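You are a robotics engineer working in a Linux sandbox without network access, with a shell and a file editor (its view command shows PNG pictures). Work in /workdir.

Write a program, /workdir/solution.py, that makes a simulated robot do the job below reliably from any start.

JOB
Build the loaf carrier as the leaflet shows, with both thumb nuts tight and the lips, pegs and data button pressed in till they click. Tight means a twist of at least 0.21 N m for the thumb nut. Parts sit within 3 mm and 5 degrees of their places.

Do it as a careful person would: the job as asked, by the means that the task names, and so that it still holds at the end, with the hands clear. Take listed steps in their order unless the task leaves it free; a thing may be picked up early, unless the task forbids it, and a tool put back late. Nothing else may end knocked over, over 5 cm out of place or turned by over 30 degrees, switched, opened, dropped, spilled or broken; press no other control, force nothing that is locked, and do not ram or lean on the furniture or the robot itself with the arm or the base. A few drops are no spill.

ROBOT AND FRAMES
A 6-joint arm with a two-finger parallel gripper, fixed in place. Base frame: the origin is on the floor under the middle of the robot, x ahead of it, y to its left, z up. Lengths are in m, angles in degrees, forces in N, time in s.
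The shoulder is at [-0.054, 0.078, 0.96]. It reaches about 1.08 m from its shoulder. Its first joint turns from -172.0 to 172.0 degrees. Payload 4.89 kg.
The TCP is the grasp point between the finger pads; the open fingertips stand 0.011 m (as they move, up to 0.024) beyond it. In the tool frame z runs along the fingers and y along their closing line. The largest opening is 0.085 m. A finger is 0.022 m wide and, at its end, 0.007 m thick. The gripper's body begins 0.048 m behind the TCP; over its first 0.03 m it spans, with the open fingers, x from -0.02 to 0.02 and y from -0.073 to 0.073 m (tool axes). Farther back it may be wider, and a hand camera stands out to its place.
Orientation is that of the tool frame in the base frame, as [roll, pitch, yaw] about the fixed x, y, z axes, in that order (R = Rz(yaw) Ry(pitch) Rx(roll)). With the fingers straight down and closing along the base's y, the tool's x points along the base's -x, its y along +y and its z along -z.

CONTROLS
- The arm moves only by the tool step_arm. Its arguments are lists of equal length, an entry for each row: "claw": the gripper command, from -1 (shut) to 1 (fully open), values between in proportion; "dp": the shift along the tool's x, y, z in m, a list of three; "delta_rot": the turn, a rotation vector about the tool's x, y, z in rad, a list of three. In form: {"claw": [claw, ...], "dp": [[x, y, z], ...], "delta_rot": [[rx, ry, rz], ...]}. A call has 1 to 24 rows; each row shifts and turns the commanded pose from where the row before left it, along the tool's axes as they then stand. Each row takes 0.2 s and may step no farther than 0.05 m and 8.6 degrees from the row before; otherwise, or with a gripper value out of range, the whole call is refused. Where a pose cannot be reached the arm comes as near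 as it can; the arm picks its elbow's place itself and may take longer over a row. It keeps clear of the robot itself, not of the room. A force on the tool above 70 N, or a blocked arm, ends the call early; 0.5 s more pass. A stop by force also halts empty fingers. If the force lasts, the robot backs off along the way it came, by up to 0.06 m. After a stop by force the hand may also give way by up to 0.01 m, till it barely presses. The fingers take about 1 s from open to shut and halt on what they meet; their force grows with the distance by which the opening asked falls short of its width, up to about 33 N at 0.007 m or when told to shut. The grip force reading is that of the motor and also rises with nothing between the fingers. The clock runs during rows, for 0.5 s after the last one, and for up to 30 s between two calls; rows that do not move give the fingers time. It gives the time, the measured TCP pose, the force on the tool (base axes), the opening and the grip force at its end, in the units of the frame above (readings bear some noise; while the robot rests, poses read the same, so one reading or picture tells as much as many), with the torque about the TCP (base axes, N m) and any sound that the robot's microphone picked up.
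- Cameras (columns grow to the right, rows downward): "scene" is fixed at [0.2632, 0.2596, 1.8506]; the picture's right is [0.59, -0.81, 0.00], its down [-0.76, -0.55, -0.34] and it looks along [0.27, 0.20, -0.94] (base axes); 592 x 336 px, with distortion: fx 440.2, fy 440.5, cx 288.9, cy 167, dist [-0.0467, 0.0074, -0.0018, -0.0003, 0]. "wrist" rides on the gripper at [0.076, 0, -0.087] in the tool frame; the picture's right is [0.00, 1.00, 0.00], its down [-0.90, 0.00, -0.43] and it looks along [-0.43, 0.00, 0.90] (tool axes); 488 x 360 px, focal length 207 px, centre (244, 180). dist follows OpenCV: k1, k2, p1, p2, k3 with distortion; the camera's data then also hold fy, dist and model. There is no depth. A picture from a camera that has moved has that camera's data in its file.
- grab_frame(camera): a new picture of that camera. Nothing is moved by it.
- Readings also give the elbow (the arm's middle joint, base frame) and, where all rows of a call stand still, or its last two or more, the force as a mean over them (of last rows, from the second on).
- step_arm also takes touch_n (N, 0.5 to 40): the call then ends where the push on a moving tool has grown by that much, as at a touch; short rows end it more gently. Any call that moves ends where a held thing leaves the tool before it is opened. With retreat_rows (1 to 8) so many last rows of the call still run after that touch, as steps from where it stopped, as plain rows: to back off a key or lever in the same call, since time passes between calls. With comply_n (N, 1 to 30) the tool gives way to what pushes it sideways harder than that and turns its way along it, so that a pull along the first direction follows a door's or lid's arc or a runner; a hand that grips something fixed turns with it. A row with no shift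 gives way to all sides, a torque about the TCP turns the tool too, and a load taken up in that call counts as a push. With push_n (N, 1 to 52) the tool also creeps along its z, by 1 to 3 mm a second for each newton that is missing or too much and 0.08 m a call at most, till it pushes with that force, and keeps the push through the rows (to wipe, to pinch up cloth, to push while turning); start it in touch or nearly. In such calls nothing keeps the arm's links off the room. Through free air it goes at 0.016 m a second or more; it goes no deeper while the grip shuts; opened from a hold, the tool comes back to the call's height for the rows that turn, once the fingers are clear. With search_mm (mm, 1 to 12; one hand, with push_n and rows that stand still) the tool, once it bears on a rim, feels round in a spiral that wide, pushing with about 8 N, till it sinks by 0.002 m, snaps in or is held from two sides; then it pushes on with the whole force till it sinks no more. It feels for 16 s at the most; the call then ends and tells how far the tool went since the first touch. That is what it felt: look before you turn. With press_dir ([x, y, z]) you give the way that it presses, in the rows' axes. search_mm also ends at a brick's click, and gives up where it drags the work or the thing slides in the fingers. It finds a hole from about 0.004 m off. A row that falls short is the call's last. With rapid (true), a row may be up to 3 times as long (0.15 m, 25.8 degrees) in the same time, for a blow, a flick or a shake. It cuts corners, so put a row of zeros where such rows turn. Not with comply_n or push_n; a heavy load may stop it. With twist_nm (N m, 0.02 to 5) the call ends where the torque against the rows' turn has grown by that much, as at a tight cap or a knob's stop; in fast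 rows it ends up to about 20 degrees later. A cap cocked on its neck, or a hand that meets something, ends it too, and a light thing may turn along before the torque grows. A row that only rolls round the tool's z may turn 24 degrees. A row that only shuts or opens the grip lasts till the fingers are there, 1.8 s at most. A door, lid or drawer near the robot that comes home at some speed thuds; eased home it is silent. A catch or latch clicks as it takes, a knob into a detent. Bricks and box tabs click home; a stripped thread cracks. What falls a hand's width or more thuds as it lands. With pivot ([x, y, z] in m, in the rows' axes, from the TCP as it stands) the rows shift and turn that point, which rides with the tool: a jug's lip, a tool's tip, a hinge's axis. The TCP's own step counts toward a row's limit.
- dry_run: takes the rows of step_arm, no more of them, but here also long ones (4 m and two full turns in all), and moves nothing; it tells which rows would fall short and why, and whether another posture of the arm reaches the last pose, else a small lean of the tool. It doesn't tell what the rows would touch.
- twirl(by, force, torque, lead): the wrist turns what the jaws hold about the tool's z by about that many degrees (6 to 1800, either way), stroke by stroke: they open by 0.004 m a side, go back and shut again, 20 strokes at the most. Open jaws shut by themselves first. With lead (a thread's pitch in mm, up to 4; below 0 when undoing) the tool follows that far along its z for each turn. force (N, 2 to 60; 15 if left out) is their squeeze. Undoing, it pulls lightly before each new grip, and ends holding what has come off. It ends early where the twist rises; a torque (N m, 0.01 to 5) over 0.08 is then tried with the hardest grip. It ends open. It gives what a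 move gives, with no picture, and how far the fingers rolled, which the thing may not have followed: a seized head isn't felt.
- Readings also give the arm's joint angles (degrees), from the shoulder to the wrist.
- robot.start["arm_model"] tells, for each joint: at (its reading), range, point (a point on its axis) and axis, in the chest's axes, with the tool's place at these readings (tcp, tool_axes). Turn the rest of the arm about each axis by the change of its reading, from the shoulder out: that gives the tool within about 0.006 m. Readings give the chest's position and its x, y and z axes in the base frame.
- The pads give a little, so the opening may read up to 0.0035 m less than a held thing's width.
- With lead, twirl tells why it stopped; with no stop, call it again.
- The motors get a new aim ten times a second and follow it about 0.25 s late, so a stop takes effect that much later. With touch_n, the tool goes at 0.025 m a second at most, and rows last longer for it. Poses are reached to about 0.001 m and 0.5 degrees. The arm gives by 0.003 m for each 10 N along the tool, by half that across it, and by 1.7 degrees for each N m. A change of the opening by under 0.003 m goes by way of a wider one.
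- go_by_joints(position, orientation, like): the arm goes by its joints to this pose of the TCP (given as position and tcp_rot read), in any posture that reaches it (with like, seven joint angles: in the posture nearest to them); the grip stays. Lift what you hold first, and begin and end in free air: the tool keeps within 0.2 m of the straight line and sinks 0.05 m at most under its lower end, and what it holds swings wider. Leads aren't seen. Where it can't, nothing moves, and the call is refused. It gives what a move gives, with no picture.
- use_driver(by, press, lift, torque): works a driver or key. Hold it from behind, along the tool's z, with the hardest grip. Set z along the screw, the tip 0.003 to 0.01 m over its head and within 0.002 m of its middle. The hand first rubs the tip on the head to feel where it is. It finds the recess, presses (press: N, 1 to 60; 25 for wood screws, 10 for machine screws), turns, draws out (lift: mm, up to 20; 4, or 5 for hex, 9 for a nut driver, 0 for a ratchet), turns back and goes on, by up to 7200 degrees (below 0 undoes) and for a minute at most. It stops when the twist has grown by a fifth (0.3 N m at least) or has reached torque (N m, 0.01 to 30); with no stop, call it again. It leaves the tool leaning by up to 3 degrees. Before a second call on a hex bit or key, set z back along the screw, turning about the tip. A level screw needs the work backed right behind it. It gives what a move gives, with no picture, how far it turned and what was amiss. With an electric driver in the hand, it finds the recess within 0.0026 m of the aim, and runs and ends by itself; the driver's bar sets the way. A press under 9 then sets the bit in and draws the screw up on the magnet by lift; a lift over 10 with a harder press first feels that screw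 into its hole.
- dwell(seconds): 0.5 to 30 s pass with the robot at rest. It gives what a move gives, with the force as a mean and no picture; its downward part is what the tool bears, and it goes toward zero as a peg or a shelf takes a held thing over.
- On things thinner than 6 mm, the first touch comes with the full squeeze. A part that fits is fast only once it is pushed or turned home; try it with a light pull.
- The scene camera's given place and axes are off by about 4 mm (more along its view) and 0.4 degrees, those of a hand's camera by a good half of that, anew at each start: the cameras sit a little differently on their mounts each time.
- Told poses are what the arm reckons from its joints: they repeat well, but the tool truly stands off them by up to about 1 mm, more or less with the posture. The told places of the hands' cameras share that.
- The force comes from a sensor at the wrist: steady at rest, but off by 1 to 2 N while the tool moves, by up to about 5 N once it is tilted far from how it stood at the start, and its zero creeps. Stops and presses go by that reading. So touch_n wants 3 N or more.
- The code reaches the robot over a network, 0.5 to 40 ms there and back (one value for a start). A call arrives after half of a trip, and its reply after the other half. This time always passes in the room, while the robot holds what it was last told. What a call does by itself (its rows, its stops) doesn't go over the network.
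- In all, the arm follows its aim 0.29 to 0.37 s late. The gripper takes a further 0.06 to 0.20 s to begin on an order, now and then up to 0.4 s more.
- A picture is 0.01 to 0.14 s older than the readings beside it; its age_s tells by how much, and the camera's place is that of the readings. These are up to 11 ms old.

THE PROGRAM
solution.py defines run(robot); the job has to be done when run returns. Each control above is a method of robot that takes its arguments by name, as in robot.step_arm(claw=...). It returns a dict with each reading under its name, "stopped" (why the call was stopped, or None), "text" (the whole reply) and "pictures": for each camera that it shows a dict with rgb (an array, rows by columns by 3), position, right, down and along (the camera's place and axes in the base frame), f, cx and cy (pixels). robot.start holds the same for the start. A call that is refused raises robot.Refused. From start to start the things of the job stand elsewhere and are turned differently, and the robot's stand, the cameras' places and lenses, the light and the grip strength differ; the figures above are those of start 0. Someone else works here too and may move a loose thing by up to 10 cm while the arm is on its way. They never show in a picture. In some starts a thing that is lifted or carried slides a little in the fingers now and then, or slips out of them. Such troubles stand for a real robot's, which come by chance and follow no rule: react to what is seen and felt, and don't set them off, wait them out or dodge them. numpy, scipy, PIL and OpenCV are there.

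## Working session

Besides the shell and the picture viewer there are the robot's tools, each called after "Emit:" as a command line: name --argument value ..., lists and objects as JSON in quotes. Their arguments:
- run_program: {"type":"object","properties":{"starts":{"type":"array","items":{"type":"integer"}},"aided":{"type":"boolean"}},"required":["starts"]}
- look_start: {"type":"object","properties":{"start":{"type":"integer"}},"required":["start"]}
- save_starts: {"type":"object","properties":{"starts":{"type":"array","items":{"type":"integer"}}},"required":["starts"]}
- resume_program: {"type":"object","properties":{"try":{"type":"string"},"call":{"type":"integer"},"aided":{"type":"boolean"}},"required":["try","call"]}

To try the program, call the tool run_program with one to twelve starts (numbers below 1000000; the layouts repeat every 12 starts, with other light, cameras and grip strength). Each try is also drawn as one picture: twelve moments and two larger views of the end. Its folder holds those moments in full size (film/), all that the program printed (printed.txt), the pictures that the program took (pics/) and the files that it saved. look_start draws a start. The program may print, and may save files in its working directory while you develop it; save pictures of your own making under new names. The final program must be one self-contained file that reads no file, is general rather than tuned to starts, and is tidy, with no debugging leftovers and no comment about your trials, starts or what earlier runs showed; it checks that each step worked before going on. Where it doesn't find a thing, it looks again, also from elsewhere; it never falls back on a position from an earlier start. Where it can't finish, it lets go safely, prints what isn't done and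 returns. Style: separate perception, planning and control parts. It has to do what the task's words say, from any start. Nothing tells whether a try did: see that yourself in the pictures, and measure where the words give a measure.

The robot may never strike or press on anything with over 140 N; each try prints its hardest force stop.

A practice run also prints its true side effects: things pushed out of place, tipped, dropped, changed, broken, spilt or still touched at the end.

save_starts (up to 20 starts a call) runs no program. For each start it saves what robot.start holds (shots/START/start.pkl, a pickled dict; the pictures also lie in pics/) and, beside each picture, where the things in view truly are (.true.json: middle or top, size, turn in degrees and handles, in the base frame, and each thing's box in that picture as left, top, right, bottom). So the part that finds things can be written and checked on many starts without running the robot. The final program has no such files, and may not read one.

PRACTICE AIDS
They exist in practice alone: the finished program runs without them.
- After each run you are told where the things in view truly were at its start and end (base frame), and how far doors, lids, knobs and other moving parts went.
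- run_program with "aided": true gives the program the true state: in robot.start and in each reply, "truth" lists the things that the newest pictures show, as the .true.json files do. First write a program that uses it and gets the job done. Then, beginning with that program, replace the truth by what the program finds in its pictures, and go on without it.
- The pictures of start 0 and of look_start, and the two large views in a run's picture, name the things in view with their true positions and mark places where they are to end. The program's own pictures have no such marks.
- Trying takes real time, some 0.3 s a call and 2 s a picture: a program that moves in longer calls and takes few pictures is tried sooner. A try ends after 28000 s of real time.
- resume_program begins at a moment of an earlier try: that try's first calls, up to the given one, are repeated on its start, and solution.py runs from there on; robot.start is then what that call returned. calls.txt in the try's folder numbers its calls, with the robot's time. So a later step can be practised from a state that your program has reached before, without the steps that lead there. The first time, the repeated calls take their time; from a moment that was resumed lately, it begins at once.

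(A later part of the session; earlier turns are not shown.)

```bash
cd /workdir; cat src/60_grasps.py src/65_strategy.py src/70_arm.py
```

```text
# ======================================================================
# Planning, part 2: how to hold a part and how to put it in its place
# ======================================================================

BACK_OFF = 0.045        # the straight way along the fingers to and from a part
PULL_OUT = 0.018        # the straight lift that frees a part from its rack
HOVER = 0.02            # height of the last look over the entry
RELEASE = 0.004         # how far each finger opens to let go
SIGHT_SLANT = 6.0       # degrees between the fingers and the middle of the camera's free view

Hold = namedtuple('Hold', 'cost tool width lean')
Pick = namedtuple('Pick', 'cost tool opening spin')
Site = namedtuple('Site', 'base goals entry')       # goals are poses on a base thing, if any
Drop = namedtuple('Drop', 'cost goal spin')
Move = namedtuple('Move', 'cost thing pick hold site')


def _holds(anchors, closings, width, bites, lean_cost, approach=-Z):
    """Tool poses in a part's frame. The pads close on an anchor and reach past it by a bite."""
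    leans = [0] + [k * a for a in (7, 15, 25, 35, 45, 55, 70, 90, 120, 135, 150) for k in (1, -1)]
    holds = []
    for (anchor, cost), y, lean, bite in itertools.product(anchors, closings, leans + [180], bites):
        z = turn(y, lean) @ approach
        tcp = np.array(anchor) - z * (fingertip_z(width) - bite)
        cost += lean_cost * abs(lean) + 300 * (bites[0] - bite)
        holds.append(Hold(cost, pose(tcp, np.stack([np.cross(y, z), y, z], 1)), width,
                          angle_between(z, -Z)))
    return holds


HOLDS = {kind: sorted(holds, key=lambda h: h.cost) for kind, holds in {
    'lip': _holds([((0, y, 0.009), 100 * abs(y)) for y in (0, -0.015, 0.015, -0.03, 0.03)],
                  [X], 0.014, (0.006, 0.003, 0.0, -0.003), 0.05)
    + _holds([((0, y, 0.008), 3) for y in (-0.03, 0.03)], [Z], 0.016, (0.0, -0.003), 0.02, -X),
    'divider': _holds([((0, 0, 0.056), 0), ((-0.024, 0, 0.05), 1), ((0.024, 0, 0.05), 1)],
                      [Y], 0.01, (0.012, 0.006), 0.02)
    + _holds([((0, 0, 0.042), 5)], [X], 0.08, (0.0, -0.003, -0.006), 0.02),
    'end plate': _holds([((0.009, 0, 0.096), 0), ((-0.004, 0, 0.098), 0.4), ((0.045, 0, 0.098), 1.5),
                         ((-0.046, 0, 0.056), 3), ((-0.053, 0, 0.063), 5), ((0, 0, 0.07), 4)],
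                        [Y, -Y], 0.016, (0.016, 0.011, 0.006), 0.015)
    + [h for side in (Y, -Y) for h in
       _holds([((-0.04, 0, 0.038), 6)], [Z, -Z], 0.076, (0.0, -0.003), 0.02, side)],
    'rod': _holds([((0, 0, 0.098), 0), ((0, 0, 0.07), 2)], [Y], 0.012,
                  (0.014, 0.005, 0.0, -0.003, -0.005), 0.05),
    'rail': _holds([((0, y, 0.004), 100 * abs(y)) for y in (0, -0.02, 0.02)],
                   [X], 0.04, (0.008, 0.004, 0.002), 0.1),
    'nut': _holds([((0, 0, 0.013), 0)], [Y], 0.032, (0.006, 0.003, 0.0, -0.003), 0.05),
    'peg': _holds([((0, 0, 0.0205), 0)], [Y], 0.02, (0.0175, 0.008, 0.004, 0.001), 0.05),
    'button': _holds([((0, 0, 0.009), 0)], [Y], 0.024, (0.006, 0.003, 0.0), 0.05),
}.items()}


@lru_cache(maxsize=None)
def symmetries(kind):
    """The motions, in a part's frame, that leave it as it is."""
    spins = range(0, 360, 15) if kind in ROUND else (0,) if kind == 'end plate' else (0, 180)
    ends = [np.eye(4)] + [pose((0, 0, RAIL_Z), turn(X, 180))] * (kind == 'rod')
    return np.array([pose(R=turn(Z, a)) @ end for end in ends for a in spins])


def backed(tool, by=BACK_OFF):
    return shifted(tool, -by * tool[:3, 2])


def aligned(grip, hold):
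    """A part's pose in the tool frame once the closing pads have squared and centred it."""
    anchor = apply(hold.tool, PINCH)
    R = rotation_between(grip[:3, :3] @ hold.tool[:3, 1], Y) @ grip[:3, :3]
    return pose(apply(grip, anchor) * (1, 0, 1) - R @ anchor, R)


def frame_of(site):
    return site.base.T if site.base else np.eye(4)


def from_above(tools, sideways):
    """Tells which tool poses point downward enough, with their closing line about level."""
    return (tools[..., 2, 2] < -0.3) & (np.abs(tools[..., 2, 1]) < sideways)


class Planner:
    """Chooses grasps and places among the things as they are believed to stand."""

    def __init__(self, chain, things):
        self.chain, self.things = chain, things

    def space(self, opening, load=None, without=()):
        return Space(self.chain, [t for t in self.things if t not in without], opening, load)

    def vantage(self, target, distance, yaw, lean):
        """A pose from which the camera sees a target, along a line that leans toward `yaw`."""
        space = self.space(FULL_OPENING)
        changes = sorted(itertools.product((0, 1, 2, 4), (0, 1, -1, 2, -2, 4, -4), (0, 1, -1, 2, 3)),
                         key=lambda c: np.abs(c).sum())
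        for farther, swing, slant in changes:
            R = facing(yaw + 20 * swing, lean + 12 * slant - SIGHT_SLANT)
            sight = facing(yaw + 20 * swing, lean + 12 * slant)[:, 2]
            tool = pose(target - (distance + 0.04 * farther) * sight - R @ CAMERA_AT, R)
            if self.chain.spare(tool)[0] > 0.012 and space.clearance(tool, 0.03) >= 0.03:
                return tool
        return None

    def _strain(self, tools, lift):
        """A cost for poses near the end of the arm's reach (infinite beyond it), and a
        small one that keeps the last joint near the middle of its range."""
        q, spare = self.chain.joints(tools)
        for by in (-BACK_OFF * tools[:, :3, 2], lift * Z):
            moved = tools.copy()
            moved[:, :3, 3] += by
            spare = np.minimum(spare, self.chain.spare(moved))
        cost = 150 * np.maximum(0.02 - spare, 0) + 0.1 * np.abs(q[:, 5])
        cost += 3 * np.maximum(np.abs(q[:, 5]) - 2.6, 0)
        return np.where(spare > LEAST_SPARE, cost, np.inf)

    @staticmethod
    def _tightness(space, tool, way):
        """A cost for little room round the hand at a pose and on its way; infinite for none."""
        if space.clearance(tool, 0.001, False) < 0.001:
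            return np.inf
        least = 0.008
        for T in [shifted(tool, 0.005 * Z)] + way:
            least = space.clearance(T, least, False)
            if least < 0.0012:
                return np.inf
        return 5 * (1 - least / 0.008) ** 2

    def pick(self, thing, hold, bound=np.inf, skews=(0,)):
        """The best way to come at a thing for a given hold, or None."""
        spins = symmetries(thing.kind)
        spins = spins[from_above(thing.T @ spins @ hold.tool, 0.65)]
        options = [(turned(T, Z, skew, apply(T, PINCH)), skew, S)
                   for S, T in zip(spins, thing.T @ spins @ hold.tool) for skew in skews]
        if not options:
            return None
        costs = self._strain(np.array([T for T, *_ in options]), PULL_OUT)
        costs += [0.25 * abs(skew) + 0.3 * (1 + T[2, 2]) + 3 * abs(T[2, 1]) for T, skew, _ in options]
        if costs.min() >= bound:
            return None
        best, own = None, thing.solids()
        most = (FULL_OPENING - hold.width) / 2
        margins = sorted({min(m, most) for m in (0.016, 0.011, 0.008, 0.005, 0.003)}, reverse=True)
        shut = self.space(hold.width, without=[thing])
        for i in np.argsort(costs):
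            tool, skew, spin = options[i]
            if costs[i] >= bound:
                break
            if any(shut.clearance(shifted(tool, h * Z), 0.001) < 0.001 for h in (0, PULL_OUT)):
                continue
            way = [backed(tool, by) for by in (0.015, 0.03, BACK_OFF)]
            for margin in margins:
                if margin > 0.008 and not skew:
                    continue
                space = shut.opened(hold.width + 2 * margin)
                room = min(space.hand.clearance(T, own, 0.008) for T in (tool, way[0]))
                cost = costs[i] + 3 * (1 - room / 0.008) ** 2 if room > 0.002 else np.inf
                if cost < bound:
                    cost += self._tightness(space, tool, way)
                if cost < bound:
                    bound, best = cost, Pick(cost, tool, hold.width + 2 * margin, spin)
        return best

    def _drops(self, kind, grip, site):
        """The tool poses within reach that put a held part on a goal, cheapest first."""
        spins = symmetries(kind)
        tools = frame_of(site) @ np.array(site.goals)[:, None] @ spins @ inverse(grip)
        index = np.argwhere(from_above(tools, 0.2))
        tools = tools[tuple(index.T)]
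        costs = self._strain(tools, site.entry + HOVER) + 0.01 * index[:, 0]
        costs += 3 * np.abs(tools[:, 2, 1])
        return [(tools[i], Drop(costs[i], site.goals[index[i, 0]], spins[index[i, 1]]))
                for i in np.argsort(costs) if np.isfinite(costs[i])]

    def drop(self, thing, grip, width, site, bound=np.inf):
        """The best way to put a thing, held with a grip, on one of a site's goals; or None."""
        shut, best = self.space(width, without=[thing]), None
        space = shut.opened(min(width + 2 * RELEASE, FULL_OPENING))
        for tool, option in self._drops(thing.kind, grip, site):
            if option.cost >= bound:
                break
            if shut.clearance(tool, 0.001) >= 0.001:
                way = [backed(tool, by) for by in (0.02, BACK_OFF)]
                way += [shifted(tool, h * Z) for h in np.arange(site.entry + HOVER, 0.01, -0.03)]
                cost = option.cost + self._tightness(space, tool, way)
                if cost < bound:
                    bound, best = cost, option._replace(cost=cost)
        return best

    def move(self, thing, site, max_lean=180, skews=(0,), bound=np.inf):
        """The cheapest way to take a thing to a site, or None."""
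        best = None
        for hold in HOLDS[thing.kind] if site.goals else ():
            if hold.cost >= bound - 0.3:
                break
            grip = inverse(hold.tool)
            if (hold.lean > max_lean + 0.1 or id(hold) in thing.failed
                    or not self._drops(thing.kind, grip, site)):
                continue
            pick = self.pick(thing, hold, bound - hold.cost, skews)
            drop = pick and self.drop(thing, grip, hold.width, site, bound - hold.cost - pick.cost)
            if drop:
                bound = hold.cost + pick.cost + drop.cost
                best = Move(bound, thing, pick, hold, site)
        return best

    def reach_for(self, point, opening, bite, leans, without=()):
        """A pose with room round it whose fingertips reach past a point by a bite, or None."""
        space, outward = self.space(opening, without=without), heading(point - self.chain.base)
        for lean, swing in itertools.product(leans, (0, 30, -30, 60, -60, 90, -90, 135, -135)):
            R = facing(outward + swing, lean)
            tool = pose(point + (bite - fingertip_z(opening)) * R[:, 2], R)
            way = [backed(tool, by) for by in (0.015, 0.03, BACK_OFF)]
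            if self._strain(tool[None], 0)[0] < 2 and self._tightness(space, tool, way) < 1.5:
                return tool
        return None


# ======================================================================
# Planning, part 3: what to move next, and where to
# ======================================================================

MAX_LEAN = {'lip': 35, 'divider': 45, 'end plate': 55, 'rod': 55, 'rail': 15, 'nut': 0,
            'peg': 55, 'button': 55}
EASY = 4.0              # the cost of a move that is not worth preparing for
SKEWS = (0, 5, -5, 10, -10, 20, -20, 30, -30)
GYRATION = 0.044        # m^2; how the floor shares a pull between sliding and turning

Drag = namedtuple('Drag', 'rod shift poses')


def rank(thing):
    """The quarter turns that a part needs to be upright; half a turn more if it leans."""
    up = thing.T[2, :3]
    if thing.kind in ROUND:
        up = np.array([np.hypot(*up[:2]), 0, abs(up[2]) if thing.kind == 'rod' else up[2]])
    angle, turns = min((angle_between(up, way), turns) for way, turns in RESTS[thing.kind] + [(Z, 0)])
    return turns + 0.5 * (angle > 6)


def dragged(T, point, shift, step=0.004):
    """The floor's poses while one of its points is pulled along a straight line."""
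    count = int(np.linalg.norm(shift) / step) + 1
    for _ in range(count):
        side = np.cross(Z, T[:3, :3] @ point)
        spin = side @ shift / count / (GYRATION + side @ side)
        T = shifted(turned(T, Z, np.degrees(spin)), shift / count - spin * side)
        yield T


class Strategy:
    """Decides on the next move."""

    def __init__(self, planner, scene):
        self.planner, self.scene, self.chain = planner, scene, planner.chain

    @staticmethod
    def carrier(scene, kind):
        return Site(scene.floor, scene.free_places(kind), ENTRY[kind])

    def toward_carrier(self, kind):
        """A move that mounts a part of a kind or prepares for that; None if there is none."""
        site, hard = self.carrier(self.scene, kind), []
        things = sorted(self.scene.loose(kind), key=lambda t: (
            len(t.failed), rank(t), np.linalg.norm((t.p - self.chain.base)[:2])))
        free = [t for t in things if not self.burdens(t)]
        for thing in free:
            move = None if kind == 'nut' and rank(thing) else self.planner.move(thing, site, MAX_LEAN[kind])
            if move and move.cost < EASY:
                return move
            hard += [move] if move else []
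        best = min(hard, key=lambda m: m.cost, default=None)
        if best and best.cost < 2 * EASY:
            return best
        in_the_way = (other for thing in things for other in self.burdens(thing) or self.neighbours(thing))
        return (next(filter(None, map(self.parking, in_the_way)), None) or best
                or next(filter(None, map(self.parking, things)), None))

    def _small(self, without):
        return [t for t in self.scene.loose('lip', 'rod', *STUBBY) if t is not without]

    def burdens(self, thing):
        """The small parts that lie on a thing."""
        lifted = Thing(thing.kind, shifted(thing.T, 0.006 * Z))
        return [t for t in self._small(thing) if t.middle[2] > thing.middle[2]
                and overlap(t, [lifted]) > overlap(t, [thing]) + 0.0015]

    def neighbours(self, thing):
        """The small parts so near a thing that they may be in the fingers' way."""
        return [t for t in self._small(thing) if t.kind != 'rod'
                and thing.solids().distance(apply(t.T, t.shape.skin)).min() < 0.025]

    # ---- setting parts aside --------------------------------------------

    def parking(self, thing):
        """A move to a place where a part is easier to take, or None."""
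        for skews, site in itertools.product(((0,), SKEWS), self.parking_sites(thing)):
            move = self.planner.move(thing, site, skews=skews)
            if move:
                return move
        return None

    def parking_sites(self, thing):
        """Empty slots of its rack, then free spots of the bench; the more upright the sooner."""
        rack, slots = self.scene.free_slots(thing.kind)
        near = [T for T in slots if self._upright_reach(apply(rack.T @ T, (0, 0, 0.12))) > 0.01]
        sites = [Site(rack, near, min(ENTRY[thing.kind], 0.012))] if near else []
        spots = self.free_spots(thing)
        for turns in range(3 if thing.grip is not None else int(np.ceil(rank(thing))) + 1):
            ups = [up for up, r in RESTS[thing.kind] if r == turns]
            goals = [resting(thing.kind, up, spot, yaw) for spot in spots for up in ups
                     for yaw in ((0,) if is_upright_round(thing.kind, up) else range(0, 360, 45))]
            if turns:
                goals = list(itertools.islice((T for T in goals if self._can_right(thing, T)), 8))
            sites += [Site(None, goals, 0.0)] if goals else []
        return sites

    def _can_right(self, thing, T):
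        """Tells whether a part that rests at T can be taken with the lean for a quarter turn."""
        there = Thing(thing.kind, T)
        planner = Planner(self.chain, [t for t in self.scene.things if t is not thing])
        holds = [h for h in HOLDS[thing.kind] if abs(h.lean - 45) < 1 or rank(there) > 1]
        return any(planner.pick(there, hold, EASY) for hold in holds[:40])

    def free_spots(self, thing, count=4):
        """Spots of the bench within easy reach that have room round them now and later."""
        scene = self.scene
        size = np.linalg.norm(thing.shape.skin - thing.shape.middle, axis=1).max()
        points = scene.bench.mean(axis=0)[0] + grid((0.6, 0.02), (1.0, 0.02))
        reach = np.linalg.norm(points - self.chain.base[:2], axis=1)
        points = points[(reach > 0.36) & (reach < 0.78)]
        points = points[[within(scene.bench, p) > size + 0.035 for p in points]]
        solids = Solids.join([t.solids() for t in scene.things if t is not thing] + [self.swept()])
        room = np.min([solids.distance(np.column_stack([points, np.full(len(points), z)]))
                       for z in (LOW, LOW + 0.05)], axis=0) - size
        merit = np.minimum(room, 0.09) - 0.04 * np.linalg.norm(points - thing.middle[:2], axis=1)
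        spots = []
        for i in np.argsort(-merit):
            if room[i] > 0.02 and all(np.linalg.norm(points[i] - s) > 0.06 for s in spots):
                spots.append(points[i])
        return spots[:count]

    # ---- looking ahead --------------------------------------------------

    def _upright_reach(self, point):
        return self.chain.spare(pose(point, facing(heading(point - self.chain.base))))[0]

    def _nut_reach(self, floor):
        """The reach to spare for turning each nut from straight above."""
        return [self._upright_reach(apply(floor, np.add(p, (0, 0, 0.04)))) for p in PLACES['nut']]

    def drag(self):
        """How to pull the floor by a tie rod till both are within reach; None if they are."""
        floor = self.scene.floor
        now = self._nut_reach(floor.T)
        if min(now) > 0.008:
            return None
        rod = np.array(PLACES['nut'][np.argmin(now)]) * (1, 1, 0)
        fixed = Solids.join(t.solids() for t in self.scene.loose(*FIXTURES[1:], 'rest'))
        rim = floor.shape.solids.subset([0]).skin(0.01)
        wanted = min(0.006, fixed.distance(apply(floor.T, rim)).min() - 0.001)
        best, least = None, np.inf
        for angle in range(100, 261, 10):
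            way, poses = floor.T[:3, :3] @ turn(Z, angle) @ X, []
            for T in dragged(floor.T, rod, 0.14 * way):
                if fixed.distance(apply(T, rim)).min() < wanted:
                    break
                poses.append(T)
                shift, spin = gap(floor.T, T)
                cost = shift + 0.002 * spin + 20 * max(0.018 - min(self._nut_reach(T)), 0)
                if cost < least:
                    best, least = Drag(rod, apply(T, rod) - apply(floor.T, rod), list(poses)), cost
        return best

    def swept(self):
        """The room that the floor takes up on its way to where it is to end."""
        drag, plate = self.drag(), SHAPES['floor'].solids.subset([0])
        return Solids.join(plate.moved(T) for T in (drag.poses if drag else ()))

    def in_floors_way(self):
        swept = self.swept()
        return [t for t in self._small(None) if t.p[2] < LOW - 0.002
                and swept.distance(apply(t.T, t.shape.skin)).min() < 0.012]

    def shut_in_later(self, thing):
        """Tells whether a nut, peg or button will be hard to mount once the fence stands."""
        kinds = ('lip', 'divider', 'end plate', 'rod', 'rail')
        later = Scene([t for t in self.scene.things if t.kind not in kinds and t.place is None])
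        for kind in kinds:
            later.things += [Thing(kind, self.scene.floor.T @ pose(p)) for p in PLACES[kind]]
        planner, site = Planner(self.chain, later.things), self.carrier(later, thing.kind)
        if rank(thing) and thing.kind == 'nut':
            site = Site(None, [resting('nut', Z, spot) for spot in self.free_spots(thing)], 0.0)
            return planner.move(thing, site, bound=2 * EASY) is None
        return planner.move(thing, site, MAX_LEAN[thing.kind], bound=1.5 * EASY) is None


# ======================================================================
# Control, part 1: the arm
# ======================================================================

class Trouble(Exception):
    """A step has not gone as planned."""


class Arm:
    """Turns poses into rows, and keeps track of the pose that the arm has been told."""

    def __init__(self, robot):
        self.robot = robot
        self.heard = []
        self._read(robot.start)
        self.aim = self.tool
        self.claw = -1.0 if self.squeeze > 8 else self._claw(self.opening)

    @staticmethod
    def _claw(opening):
        return float(np.clip(2 * opening / FULL_OPENING - 1, -1, 1))

    def _read(self, reply):
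        R = Rotation.from_euler('xyz', reply['tcp_rot'], degrees=True).as_matrix()
        self.tool = pose(reply['position'], R)
        self.force = np.array(reply.get('mean force', reply['force']), float)
        self.torque = np.array(reply['torque'], float)
        self.opening, self.squeeze = reply['width'], reply['grip_force']
        self.text = reply['text']
        self.stop = reply['stopped'] or ('out of reach' if 'out of reach' in self.text else None)
        self.reply = reply
        return self.stop

    def _rows(self, poses):
        shifts, turns, last = [], [], self.aim
        for T in poses:
            step = difference(last, T)
            shifts.append(step[:3].tolist())
            turns.append(step[3:].tolist())
            last = T
        return {'claw': [self.claw] * len(poses), 'dp': shifts, 'delta_rot': turns}

    def _thinned(self, path, stride):
        """As few poses of a dense path as the rows allow, with a gentle start and end."""
        rows, last = [], self.aim
        for i, T in enumerate(path):
            to_go = gap(T, path[-1])[0]
            limit = min(stride, 0.012 * (len(rows) + 1), 0.012 + 0.5 * to_go)
            ahead = gap(last, path[i + 1]) if i + 1 < len(path) else (np.inf, np.inf)
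            if ahead[0] > limit or ahead[1] > 8.4:
                rows.append(T)
                last = T
        return rows

    def run(self, poses, **options):
        """Runs one row per pose. Returns why the arm stopped early, or None."""
        for i in range(0, len(poses), 24):
            chunk = poses[i:i + 24]
            if self._read(self.robot.step_arm(**self._rows(chunk), **options)):
                self.aim = self.tool
                return self.stop
            self.aim = chunk[-1]
        if 'push_n' in options or 'comply_n' in options:
            self.aim = self.tool
        return None

    def follow(self, path, stride=0.045, rest=2, **options):
        rows = self._thinned(path, stride)
        return self.run(rows + rows[-1:] * rest, **options)

    def straight(self, goal, step=0.01, rest=0, **options):
        distance, angle = gap(self.aim, goal)
        count = int(max(distance / step, angle / 6)) + 1
        rows = [blend(self.aim, goal, s) for s in np.linspace(0, 1, count + 1)[1:]]
        return self.run(rows + rows[-1:] * rest, **options)

    def still(self, rows=2, **options):
        return self.run([self.aim] * rows, **options)

    def settle(self, goal, within=0.0003, degrees=0.2, tries=4):
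        """Corrects the aim till the measured pose is at the goal; the joints stick a little."""
        for _ in range(tries):
            distance, angle = gap(self.tool, goal)
            if distance < within and angle < degrees:
                break
            self.straight(nudged(self.aim, 0.8 * difference(self.tool, goal)), rest=2)

    def set_opening(self, opening):
        self.claw = self._claw(opening)
        self.still(1)

    def shut(self):
        self.claw = -1.0
        self.still(1)
```

```bash
cd /workdir; cat e6.py t10.py dv.py; cat e5.py
```

```text
def run(robot):
    a=Arm(robot); e=Eyes(robot,a); c=Chain(robot.start); W=[]; P=Planner(c,W)
    def view(*k):
        T=P.vantage(*k)
        path=T is not None and P.space(0.085).route(a.aim,T)
        if not path: print('no view',k); return []
        if a.follow(path): print('STOP',a.text)
        return [e.look()]
    a.straight(shifted(a.aim,(1.15-a.aim[2,3])*Z),0.03)
    az=[-22,3,28,53]
    if heading(a.aim[:3,3])>15: az=az[::-1]
    V=[]
    for z in az: V+=view(turn(Z,z)@(0.74,0,BENCH_Z),0.52,z+90,0)
    pal=Palette(V); F=Finder(pal,V,W); bench=F.overview((0.1,-1.1),(1.3,1.2),0.004).bench()
    for k in ('floor','rail','rod rack','plate rack','leaflet'):
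        t=F.fixture(k,F.overview((0.1,-1.1),(1.3,1.2),0.004),bench); print(k,t and t.p.round(4),t and round(heading(t.T[:3,0]),1))
        W.append(t); W+=[Thing(p,t.T@pose(sl)) for p,sl in SLOTS.get(k,())]
    fl=W[0]; yaw=heading(fl.T[:3,0])
    tour=[(-0.08,-0.5,0.3,-90,0),(-0.16,-0.4,0.3,0,0),(0.1,-0.36,0.32,0,5),(-0.03,-0.17,0.25,-90,0),(-0.16,-0.13,0.25,0,0),(-0.06,-0.08,0.22,170,0),
          (-0.06,0.08,0.22,150,15),(-0.03,0.17,0.25,90,10),(-0.01,0,0.22,0,40),(0.1,0.1,0.3,0,15),(-0.16,0.14,0.25,0,0),(-0.13,0.42,0.32,30,15)]
    if az[0]<0: tour=tour[::-1]
    for x,y,d,w,t in tour: view(apply(fl.T,(x,y,0)),d,yaw+w,t)
from dv import *
import time,sys,pickle
exec(open('oracle.txt').read())
class R: pass
def eyes_for(scene,m):
    e=Eyes.__new__(Eyes); e.scene,e.mount=scene,m; return e
for s in map(int,sys.argv[1:]):
    m=Mount(); A=load_views(f'runs/016_start{s}/pics/*_wrist.png',m); t0=time.time(); sc=Scene(); e=eyes_for(sc,m)
    out=e.find_fixtures(A[1:5]); e.calibrate(A); out.append('min %.2f'%min(t.match for t in sc.loose('rod','divider','rail')))
    for k in ('lip','nut','peg','button'):
        e.find_parts(k,A); n=len(PLACES[k])
        ref=[l[:2] for l in LIPS[s%12]] if k=='lip' else SMALL[s%12][{'nut':0,'peg':2,'button':4}[k]:][:n]
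        for t in sc.loose(k):
            d=np.linalg.norm(np.array(ref)-t.middle[:2],axis=1).min()
            out.append('%s%s %.2f z%.0f t%.0f'%(k[:3],' BAD%.0f'%(d*1000) if d>0.009 else '',t.match,(t.middle[2]-0.74)*1000,tilt(t.T)))
        if sc.missing(k): out.append('MISSING '+k)
    print(s,'%.0fs'%(time.time()-t0),' | '.join(out))
    pickle.dump((m.error,[(t.kind,t.T) for t in sc.things],sc.bench),open(f'/tmp/all{s}.pkl','wb'))
from core import *
np.set_printoptions(suppress=True,linewidth=200)
import core, json, glob
from dev import load_cam, sheet
CIT=pose((0.0756,0,-0.0866),np.stack([(0,1,0),unit((-0.9029,0,-0.4299)),unit((-0.4299,0,0.9029))],1))
def load_views(pat,mount,opening=0.0853):
    out=[]
    for f in (sorted(glob.glob(pat)) if isinstance(pat,str) else pat):
        v=View(load_cam(f),None,opening,mount); v.tool=v.told@inverse(CIT); v.name=f; out.append(v)
    return out
def overlay(view,things,others=(),scale=3,box=None,gam=0.8,hand=False):
    im=cv2.resize(view.rgb[:,:,::-1],None,fx=scale,fy=scale,interpolation=cv2.INTER_CUBIC); im=(255*(im/255.)**gam).astype(np.uint8)
    allp=[]
    for t in things:
        e=Edges(t,view,list(others)+list(things))
        if not len(e): continue
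        e.match(1.5); px=view.project(apply(t.pose_in(view),e.local))[0]; allp.append(px)
        for p,ok,w in zip(px,e.found&(np.abs(e.offset)<0.9),e.weight):
            cv2.circle(im,tuple(np.round(((p+0.5)*scale-0.5)*8).astype(int)),8,((0,255,0) if w>0.5 else (255,255,0)) if ok else (255,0,255),-1,cv2.LINE_AA,3)
    if hand:
        m=cv2.resize(view.hand_mask().astype(np.uint8),None,fx=scale,fy=scale,interpolation=cv2.INTER_NEAREST); cv2.drawContours(im,cv2.findContours(m,cv2.RETR_LIST,cv2.CHAIN_APPROX_SIMPLE)[0],-1,(0,255,255),1)
    if box=='auto':
        if not allp: return im[:20,:20]
        p=np.vstack(allp); box=(max(0,int(p[:,0].min())-12),max(0,int(p[:,1].min())-12),int(p[:,0].max())+12,int(p[:,1].max())+12)
    if box: im=im[box[1]*scale:box[3]*scale,box[0]*scale:box[2]*scale]
    return im
def pack(ims,W=1900,out='v/a.png'):
    rows=[];cur=[];w=0
    for im in list(ims)+[None]:
        if cur and (im is None or w+im.shape[1]>W):
            h=max(i.shape[0] for i in cur); r=np.zeros((h+4,W,3),np.uint8);x=0
            for i in cur: r[:i.shape[0],x:x+i.shape[1]]=i[:,:W];x+=i.shape[1]+4
            rows.append(r);cur=[];w=0
        if im is not None: cur.append(im);w+=im.shape[1]+4
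    cv2.imwrite(out,np.vstack(rows))
def show(t):
    T=t.T if t.grip is None else t.grip
    return '%s %s %s m %.2f'%(t.kind,(T[:3,3]*1000).round(1),Rotation.from_matrix(T[:3,:3]).as_euler('xyz',True).round(2),t.match)
def mshow(m): d=difference(np.eye(4),m.error); return 'mount %s %s'%((d[:3]*1000).round(2),np.degrees(d[3:]).round(3))
RAIL={0:(0.455,0.425),1:(0.555,0.375),2:(0.455,0.425),3:(0.505,0.375),4:(0.555,0.375),5:(0.455,0.425),6:(0.555,0.425),7:(0.455,0.375),8:(0.455,0.475),9:(0.405,0.125),10:(0.405,0.425),11:(0.405,0.425)}
FLOOR={0:(.656,.44,1),1:(.752,.403,1),2:(.65,.425,0),3:(.714,.358,1),4:(.75,.375,0),5:(.654,.462,-1),6:(.75,.406,1),7:(.65,.375,0),8:(.634,.498,2),9:(.581,.12,0),10:(.628,.431,4),11:(.636,.37,0)}
def true_world(s):
    rx,ry=RAIL[s%12];fx,fy,fa=FLOOR[s%12];o=np.array([rx,ry,0])
    W=[Thing('floor',pose((fx,fy,0.756),turn(Z,fa))),Thing('rail',pose(o+(0,0,0.752)))]
    W+=[Thing('divider',pose(o+(0.035,y,0.756))) for y in (0.305,0.385)]+[Thing('end plate',pose(o+(0.205,y,0.744))) for y in (0.305,0.385)]
    W+=[Thing('rod',pose(o+(x,y,0.756))) for x in (0.16,0.22) for y in (-0.287,-0.345,-0.403)]
    W+=[Thing('plate rack',pose(o+(0.131,0.345,0.756))),Thing('rod rack',pose(o+(0.115,-0.345,0.756))),Thing('rest',pose(o+(0,0,0.752)))]
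    return W
def track(s,t):
    o=grid((0.004,0.0008),(0.004,0.0008),(0,1),(0,1),(0,1),(0 if t.kind in ROUND else 2,0.5))
    sc=sweep(t,s.V[-1:],s.W,motions(o,t.middle),((o/(0.003,0.003,1,1,1,2))**2).sum(1)*0.3)
    fit({t:on_bench(t,0.002,0.01 if t.kind in ROUND else 1,0.0003,0.05)},s.V[-1:],s.W,radii=(1.5,1.2)); print('track %.2f'%sc,show(t))
def inhand(s,t,views):
    o=grid((0.003,0.0005),(0,1),(0.001,0.0005),(0,1),(0 if t.kind in('nut','button') else 3,0.4),(0,1))
    sc=sweep(t,views,[],motions(o,np.array((0,0,0.015))),((o/(0.002,1,0.001,1,1.5,1))**2).sum(1)*0.3)
    fit({t:freedom((0.001,0.0003,0.0005),(0.3,1,0.3),axes=t.grip[:3,:3].T,pivot=apply(inverse(t.grip),(0,0,0.015)))},views,radii=(1.5,1.2)); print('hand %.2f'%sc,show(t))
def fetch(s,t,place):
    a=s.a; P=Planner(s.c,s.W); G=lambda:s.floor.T@pose(place); sync(a)
    pick,hold=P.transfer(t,[G()],ENTRY[t.kind],0 if t.kind=='nut' else 40)
    path=P.space(max(pick.opening,a.opening)).route(a.aim,backed(pick.tool)); a.claw=a._claw(pick.opening); a.follow(path)
    t.T=t.T@pick.spin; T0=t.T; s.look(); track(s,t); tool=t.T@inverse(T0)@pick.tool
    a.straight(nudged(a.aim,difference(a.tool,tool)),0.012,touch_n=8); s.say('at'); print('err',(tool[:3,3]-a.tool[:3,3]).round(4)); a.shut(); s.say('shut')
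    t.grip=aligned(inverse(a.tool)@t.T,hold); s.load=t; print('was',show(t))
    a.straight(shifted(a.aim,PULL_OUT*Z),0.006,rest=2); v1=s.look(); inhand(s,t,[v1])
    S=inverse(G())@P.place(t,t.grip,hold.width,[G()],ENTRY[t.kind])[1]
    s.go(shifted(G()@S@inverse(t.grip),(ENTRY[t.kind]+HOVER)*Z)); v2=s.look(); inhand(s,t,[v1,v2])
    ref=s.floor
    track(s,ref)
    goal=G()@S if ref is s.floor else pose(apply(ref.T,(0,place[1],0.008)),(G()@S)[:3,:3])
    seat=goal@inverse(t.grip)
    T=shifted(seat,(ENTRY[t.kind]+0.004)*Z); a.straight(T,rest=1); a.settle(T,0.0006,0.3,1); s.say('over'); print('err',(T[:3,3]-a.tool[:3,3]).round(4)); s.look()
    return goal,seat
def probe(s,seat,n=7,to=-0.004):
    a=s.a; a.straight(shifted(a.aim,(seat[2,3]+to-a.aim[2,3])*Z),0.002,touch_n=n); left=a.tool[2,3]-seat[2,3]; s.say('probe %.1f'%(left*1000)); return left
def letgo(s,goal):
    a=s.a;t=s.load; a.set_opening(a.opening+2*RELEASE); s.say('opened'); a.aim=a.tool; t.grip=None;t.T=goal;s.load=None
    a.straight(backed(a.aim),0.015,rest=2); s.look(); track(s,t)
def run(robot):
    s=Lab(robot,10); a=s.a; s.restore('cal.pkl')
    t=s.of('nut')[0]; goal,seat=fetch(s,t,PLACES['nut'][1])
    q6=np.degrees(s.c.joints(a.aim)[0][0,5]); print('q6',q6)
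    axis=goal[:3,3]
    a.run([turned(a.aim,Z,k,axis) for k in np.linspace(0,150-q6,16)[1:]]) if 0 else None
    probe(s,seat,4); s.save('nut.pkl'); s.look()
    for i in range(2):
        a.run([a.aim@pose(R=turn(Z,15*k)) for k in range(1,7)],push_n=5); s.say('roll %.1f'%((a.tool[2,3]-seat[2,3])*1000))
    z=a.aim; a.straight(shifted(a.aim,0.003*Z),0.001,touch_n=6); s.say('pull %.1f'%((a.tool[2,3]-seat[2,3])*1000))
    if not a.stop: probe(s,seat,4)
    for by in (360,1800,1800,1800):
        a._read(robot.twirl(by=by,lead=1.25,torque=0.3)); a.aim=a.tool; s.say('twirl %.1f'%((a.tool[2,3]-seat[2,3])*1000)); s.look()
        if a.stop: break
    a.set_opening(0.05); a.aim=a.tool; t.grip=None; t.T=goal; s.load=None; a.straight(backed(a.aim),rest=2); s.look()
    T=pose(apply(s.floor.T,(0.066+0.015,0.03,0.01)),facing(4)); a.claw=-1; s.go(shifted(T,0.05*Z)); s.look(); a.straight(shifted(T,0.002*Z),touch_n=6); s.say('down')
    for i in range(3):
        a.straight(shifted(a.aim,-0.012*s.floor.T[:3,0]),0.004); s.say('push')
    a.straight(shifted(a.aim,0.008*s.floor.T[:3,0]),0.004); a.straight(shifted(a.aim,0.05*Z)); s.say('up')
```

```bash
cd /workdir; cat lab.py; ls runs; ls runs/016_start12 runs/016_start12/pics | head -60; cat runs/016_start12/calls.txt | head -50; cat oracle.txt | head -40
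```

```text
import pickle, os
np.set_printoptions(suppress=True,linewidth=200)
def show(t):
    T=t.T if t.grip is None else t.grip
    return '%s %s %s sup %.2f n %d'%(t.kind,(T[:3,3]*1000).round(1),Rotation.from_matrix(T[:3,:3]).as_euler('xyz',True).round(2),t.support,getattr(t,'seen',0))
def mshow(m): d=difference(np.eye(4),m.error); return 'mount %s %s'%((d[:3]*1000).round(2),np.degrees(d[3:]).round(3))
RAIL={0:(0.455,0.425),1:(0.555,0.375),2:(0.455,0.425),3:(0.505,0.375),4:(0.555,0.375),5:(0.455,0.425),6:(0.555,0.425),7:(0.455,0.375),8:(0.455,0.475),9:(0.405,0.125),10:(0.405,0.425),11:(0.405,0.425)}
FLOOR={0:(.656,.44,1),1:(.752,.403,1),2:(.65,.425,0),3:(.714,.358,1),4:(.75,.375,0),5:(.654,.462,-1),6:(.75,.406,1),7:(.65,.375,0),8:(.634,.498,2),9:(.581,.12,0),10:(.628,.431,4),11:(.636,.37,0)}
def oracle(s):
    s%=12
    rx,ry=RAIL[s];fx,fy,fa=FLOOR[s];o=np.array([rx,ry,0])
    W=[Thing('floor',pose((fx,fy,0.756),turn(Z,fa))),Thing('rail',pose(o+(0,0,0.752)))]
    W+=[Thing('divider',pose(o+(0.035,y,0.756))) for y in (0.305,0.385)]+[Thing('end plate',pose(o+(0.205,y,0.744))) for y in (0.305,0.385)]
    W+=[Thing('rod',pose(o+(x,y,0.756))) for x in (0.16,0.22) for y in (-0.287,-0.345,-0.403)]
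    W+=[Thing('plate rack',pose(o+(0.131,0.345,0.756))),Thing('rod rack',pose(o+(0.115,-0.345,0.756))),Thing('rest',pose(o+(0,0,0.752)))]
    W+=[Thing('lip',pose((x,y,0.74),turn(Z,a-90))) for x,y,a in LIPS[s]]
    W+=[Thing(k,pose((x,y,z))) for (x,y),(k,z) in zip(SMALL[s],[('nut',.74),('nut',.74),('peg',.747),('peg',.747),('button',.747)])]
    W+=[Thing('leaflet',pose(o+(0.33,0.03,0.74)))]
    return W
class Lab:
    def __init__(s,robot,start):
        s.r=robot; s.a=Arm(robot); s.m=Mount(); s.W=oracle(start); s.V=[]; s.load=None
        s.c=Chain(pickle.loads(START)); s.floor=s.W[0]
        st=pickle.loads(START); p=st['wrist']
        s.cit=inverse(pose(st['position'],Rotation.from_euler('xyz',st['tcp_rot'],degrees=True).as_matrix()))@pose(p['position'],Rotation.from_matrix(np.stack([p[k] for k in ('right','down','along')],1)).as_matrix())
    def of(s,k): return [t for t in s.W if t.kind==k]
    def say(s,tag):
        r=s.a.reply
        extra=[l for l in r['text'].split('\n') if not l.startswith(('t:','position','tcp_rot','force:','torque','width','grip_f','joint','elbow','chest','mean f'))]
        print('%-10s t%.1f'%(tag,r['t']),(s.a.tool[:3,3]*1000).round(1),r['tcp_rot'],'F',s.a.force.round(1),'T',r['torque'],'w%.1f g%.1f'%(r['width']*1000,r['grip_force']),*extra)
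    def go(s,T):
        path=Space(s.c,s.W,s.a.opening,s.load).route(s.a.aim,T)
        assert path,'no route'
        if s.a.follow(path): s.say('STOP'); raise Trouble
    def look(s):
        p=s.r.grab_frame(camera='wrist')['pictures']['wrist']
        v=View(p,None,s.a.opening,s.m); v.tool=v.told@inverse(s.cit); s.V.append(v); return v
    def view(s,target,dist,yaw=0,tilt=0):
        R=facing(yaw,tilt-25.5); C=R@s.cit[:3,:3]
        T=pose(np.array(target)-C[:,2]*dist+0.12*dist*C[:,1]-R@s.cit[:3,3],R)
        if Space(s.c,s.W,s.a.opening,s.load).clearance(T,0.02)<0.012: print('skip view',target,yaw,tilt); return
        s.go(T); return s.look()
    def save(s,name):
        pickle.dump(([(t.kind,t.T,t.grip,t.state) for t in s.W],s.m.error,s.a.aim,s.a.claw),open(name,'wb'))
    def restore(s,name):
        W,s.m.error,s.a.aim,s.a.claw=pickle.loads(STATES[name])
        for t,(k,T,g,st) in zip(s.W,W):
            t.T,t.grip,t.state=T,g,st
            if g is not None: s.load=t
        s.a.aim=s.a.tool
    def calibrate(s):
        F=s.floor.p+(-0.03,0,0)
        for dy,dist,yaw,tilt in [(-0.3,0.3,0,10),(-0.12,0.22,-90,25),(-0.1,0.2,0,0),(0,0.22,0,50),(0.1,0.2,0,25),(0.1,0.22,90,25),(0.3,0.3,60,30),(0,0.3,150,15),(0,0.3,-120,15),(0,0.35,0,0)]:
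            s.view(F+(0,dy,0),dist,yaw,tilt)
        pr={t:on_bench(t,rise=0.002,tilt=0.2) for t in s.W if t.kind in('floor','rail','end plate','lip')}
        fit(pr,s.V,s.W,mount=s.m,radii=(5,3,2,2,1.5,1.5)); print(mshow(s.m))
        pr={t:on_bench(t,rise=0.001) for t in s.W if t.kind in('divider','rod','nut','peg','button')}
        fit(pr,s.V,s.W,radii=(6,4,3,2,1.5,1.5))
        for t in s.W: print(show(t))
    def refit(s,t,n=1,rise=0.0003):
        fit({t:on_bench(t,rise=rise,tilt=0.05)},s.V[-n:],s.W); print('refit',show(t))
    def inhand(s,t):
        print('was  ',show(t)); ax=t.grip[:3,:3].T
        fit({t:freedom((0.001,0.0005,0.0005),(0.3,2,0.3),axes=ax,pivot=apply(inverse(t.grip),(0,0,0.015)))},s.V[-1:],[w for w in s.W if w is t]); print('hand ',show(t))
    def pick(s,t,H,width,lift=0.05,spin=0,margin=0.016):
        s.a.set_opening(min(0.085,width+margin))
        G=lambda:t.T@pose(R=turn(Z,spin))@H
        s.go(G()@pose((0,0,-0.05))); s.look(); s.refit(t)
        s.a.straight(G()@pose((0,0,-0.015)),rest=2); s.a.settle(G()@pose((0,0,-0.015))); s.say('above')
        s.a.straight(nudged(s.a.aim,np.r_[0,0,0.015,0,0,0]),0.005,rest=2); s.a.settle(G()); s.say('at'); s.a.shut(); s.say('shut'); s.a.still(3); s.say('shut')
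        t.grip=inverse(s.a.tool)@t.T; s.load=t
        s.a.straight(shifted(s.a.aim,(0,0,lift)),0.006,rest=3); s.say('lifted'); s.look(); s.inhand(t)
    def release(s,T,margin=0.012,back=0.05):
        t=s.load; s.a.set_opening(min(0.085,s.a.opening+margin)); s.say('opened'); t.grip=None; t.T=T; s.load=None
        s.a.straight(s.a.aim@pose((0,0,-back)),rest=3); s.look()
        fit({t:freedom(0.003,3)},s.V[-1:],s.W); print('after',show(t),'| off',(difference(T,t.T)[:3]*1000).round(1),np.degrees(difference(T,t.T)[3:]).round(1))
def hold(anchor,closing,approach,width,bite):
    z,y=unit(approach),unit(closing)
    return pose(np.array(anchor)-z*(fingertip_z(width)-bite),np.stack([np.cross(y,z),y,z],1))
def sync(a):
    if gap(a.aim,a.tool)[0]>0.002 or gap(a.aim,a.tool)[1]>0.7: print('resync',gap(a.aim,a.tool)); a.aim=a.tool
def over(s,t,G,h,look=0.025):
    a=s.a; sync(a)
    s.go(shifted(G()@inverse(t.grip),(0,0,h+look))); s.look(); s.inhand(t); s.refit(s.floor,rise=0.001)
    T=shifted(G()@inverse(t.grip),(0,0,h)); a.straight(T,rest=2); a.settle(T,0.0004,0.2,2); s.look(); s.say('over'); print('err',(T[:3,3]-a.tool[:3,3]).round(4),gap(T,a.tool)[1])
    return T[2,3]-h
def descend(s,seat,steps,limit=12,**k):
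    a=s.a
    for d in steps:
        a.straight(shifted(a.aim,(0,0,-d)),0.004,rest=3,**k); s.say('dn %.1f'%((a.tool[2,3]-seat)*1000))
        if a.force[2]>limit or a.stop: break
def leaned(lean): return turn(Y,-lean)@-Z
002_start0
003_start0
004_start6
005_start0
005_start1
005_start10
005_start11
005_start2
005_start3
005_start4
005_start5
005_start6
005_start7
005_start8
005_start9
006_start9
007_start7
008_start7
009_start7
010_start7
011_start7
012_start10
013_start10
014_start12
014_start13
014_start14
014_start15
014_start16
014_start17
014_start18
014_start19
014_start20
014_start21
014_start22
014_start23
016_start12
016_start13
016_start14
016_start15
016_start16
016_start17
016_start18
016_start19
016_start20
016_start21
016_start22
016_start23
runs/016_start12:
calls.txt
film
film.png
pics
printed.txt
solution.py

runs/016_start12/pics:
000_scene.json
000_scene.png
000_wrist.json
000_wrist.png
004_wrist.json
004_wrist.png
006_wrist.json
006_wrist.png
009_wrist.json
009_wrist.png
011_wrist.json
011_wrist.png
015_wrist.json
015_wrist.png
018_wrist.json
018_wrist.png
020_wrist.json
020_wrist.png
023_wrist.json
023_wrist.png
025_wrist.json
025_wrist.png
029_wrist.json
029_wrist.png
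031_wrist.json
031_wrist.png
034_wrist.json
034_wrist.png
036_wrist.json
036_wrist.png
039_wrist.json
039_wrist.png
041_wrist.json
041_wrist.png
044_wrist.json
044_wrist.png
1 1.5 s step_arm
2 6.8 s step_arm
3 6.9 s grab_frame
4 10.4 s step_arm
5 10.4 s grab_frame
6 13.9 s step_arm
7 13.9 s grab_frame
8 17.5 s step_arm
9 17.5 s grab_frame
10 30.4 s step_arm
11 32.7 s step_arm
12 32.8 s grab_frame
13 36.7 s step_arm
14 36.7 s grab_frame
15 39.9 s step_arm
16 39.9 s grab_frame
17 44.0 s step_arm
18 44.0 s grab_frame
19 48.4 s step_arm
20 48.4 s grab_frame
21 54.0 s step_arm
22 55.5 s step_arm
23 55.5 s grab_frame
24 58.3 s step_arm
25 58.3 s grab_frame
26 61.4 s step_arm
27 61.4 s grab_frame
28 65.2 s step_arm
29 65.2 s grab_frame
30 68.2 s step_arm
31 68.2 s grab_frame
32 71.1 s step_arm
33 71.2 s grab_frame
34 74.7 s step_arm
35 74.7 s grab_frame
LIPS={0: [(0.399, 0.695, -87.0), (0.486, 0.655, 2.0), (0.52, 0.299, 74.0)], 1: [(0.622, 0.502, -87.0), (0.883, 0.589, -84.0), (0.85, 0.217, 82.0)], 2: [(0.497, 0.901, -53.0), (0.612, 0.652, -177.0), (0.67, 0.183, 159.0)], 3: [(0.582, 0.521, -112.0), (0.814, 0.224, -91.0), (0.579, -0.127, -38.0)], 4: [(0.628, 0.617, 169.0), (0.617, 0.415, -66.0), (0.926, 0.126, -1.0)], 5: [(0.522, 0.603, -83.0), (0.546, 0.329, -84.0), (0.838, 0.094, -50.0)], 6: [(0.836, 0.648, 176.0), (0.852, 0.441, 95.0), (0.617, 0.55, -81.0)], 7: [(0.532, 0.447, 74.0), (0.406, 0.475, 85.0), (0.529, -0.128, 176.0)], 8: [(0.514, 0.541, -98.0), (0.398, 0.597, -74.0), (0.519, 0.366, -69.0)], 9: [(0.655, 0.358, -172.0), (0.462, 0.259, -74.0), (0.356, 0.229, 88.0)], 10: [(0.358, 0.613, 85.0), (0.482, 0.406, -132.0), (0.365, 0.139, -72.0)], 11: [(0.502, 0.565, 94.0), (0.464, 0.477, -93.0), (0.531, 0.272, -98.0)]}
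SMALL={0: [[0.731, 0.133], [0.423, 0.411], [0.611, 0.189], [0.633, -0.083], [0.769, 0.257]], 1: [[0.865, 0.033], [0.703, -0.107], [0.829, 0.069], [0.617, -0.107], [0.831, 0.107]], 2: [[0.623, -0.025], [0.401, 0.271], [0.403, 0.143], [0.419, 0.077], [0.555, 0.275]], 3: [[0.543, 0.041], [0.447, 0.049], [0.835, 0.107], [0.811, -0.041], [0.611, 0.229]], 4: [[0.821, -0.067], [0.515, 0.205], [0.489, 0.097], [0.491, 0.013], [0.537, -0.109]], 5: [[0.509, 0.073], [0.501, -0.071], [0.609, 0.187], [0.423, 0.071], [0.817, 0.005]], 6: [[0.519, 0.143], [0.551, -0.019], [0.851, 0.107], [0.895, 0.003], [0.659, -0.053]], 7: [[0.715, 0.059], [0.655, 0.133], [0.505, 0.203], [0.713, -0.129], [0.769, 0.343]], 8: [[0.523, 0.335], [0.449, 0.009], [0.739, 0.339], [0.533, 0.267], [0.393, 0.153]], 9: [[0.699, -0.119], [0.625, -0.123], [0.489, -0.369], [0.367, -0.287], [0.393, -0.127]], 10: [[0.459, 0.267], [0.359, 0.293], [0.551, 0.173], [0.629, -0.073], [0.463, 0.211]], 11: [[0.533, 0.379], [0.523, 0.233], [0.689, 0.099], [0.469, -0.089], [0.385, -0.043]]}
```

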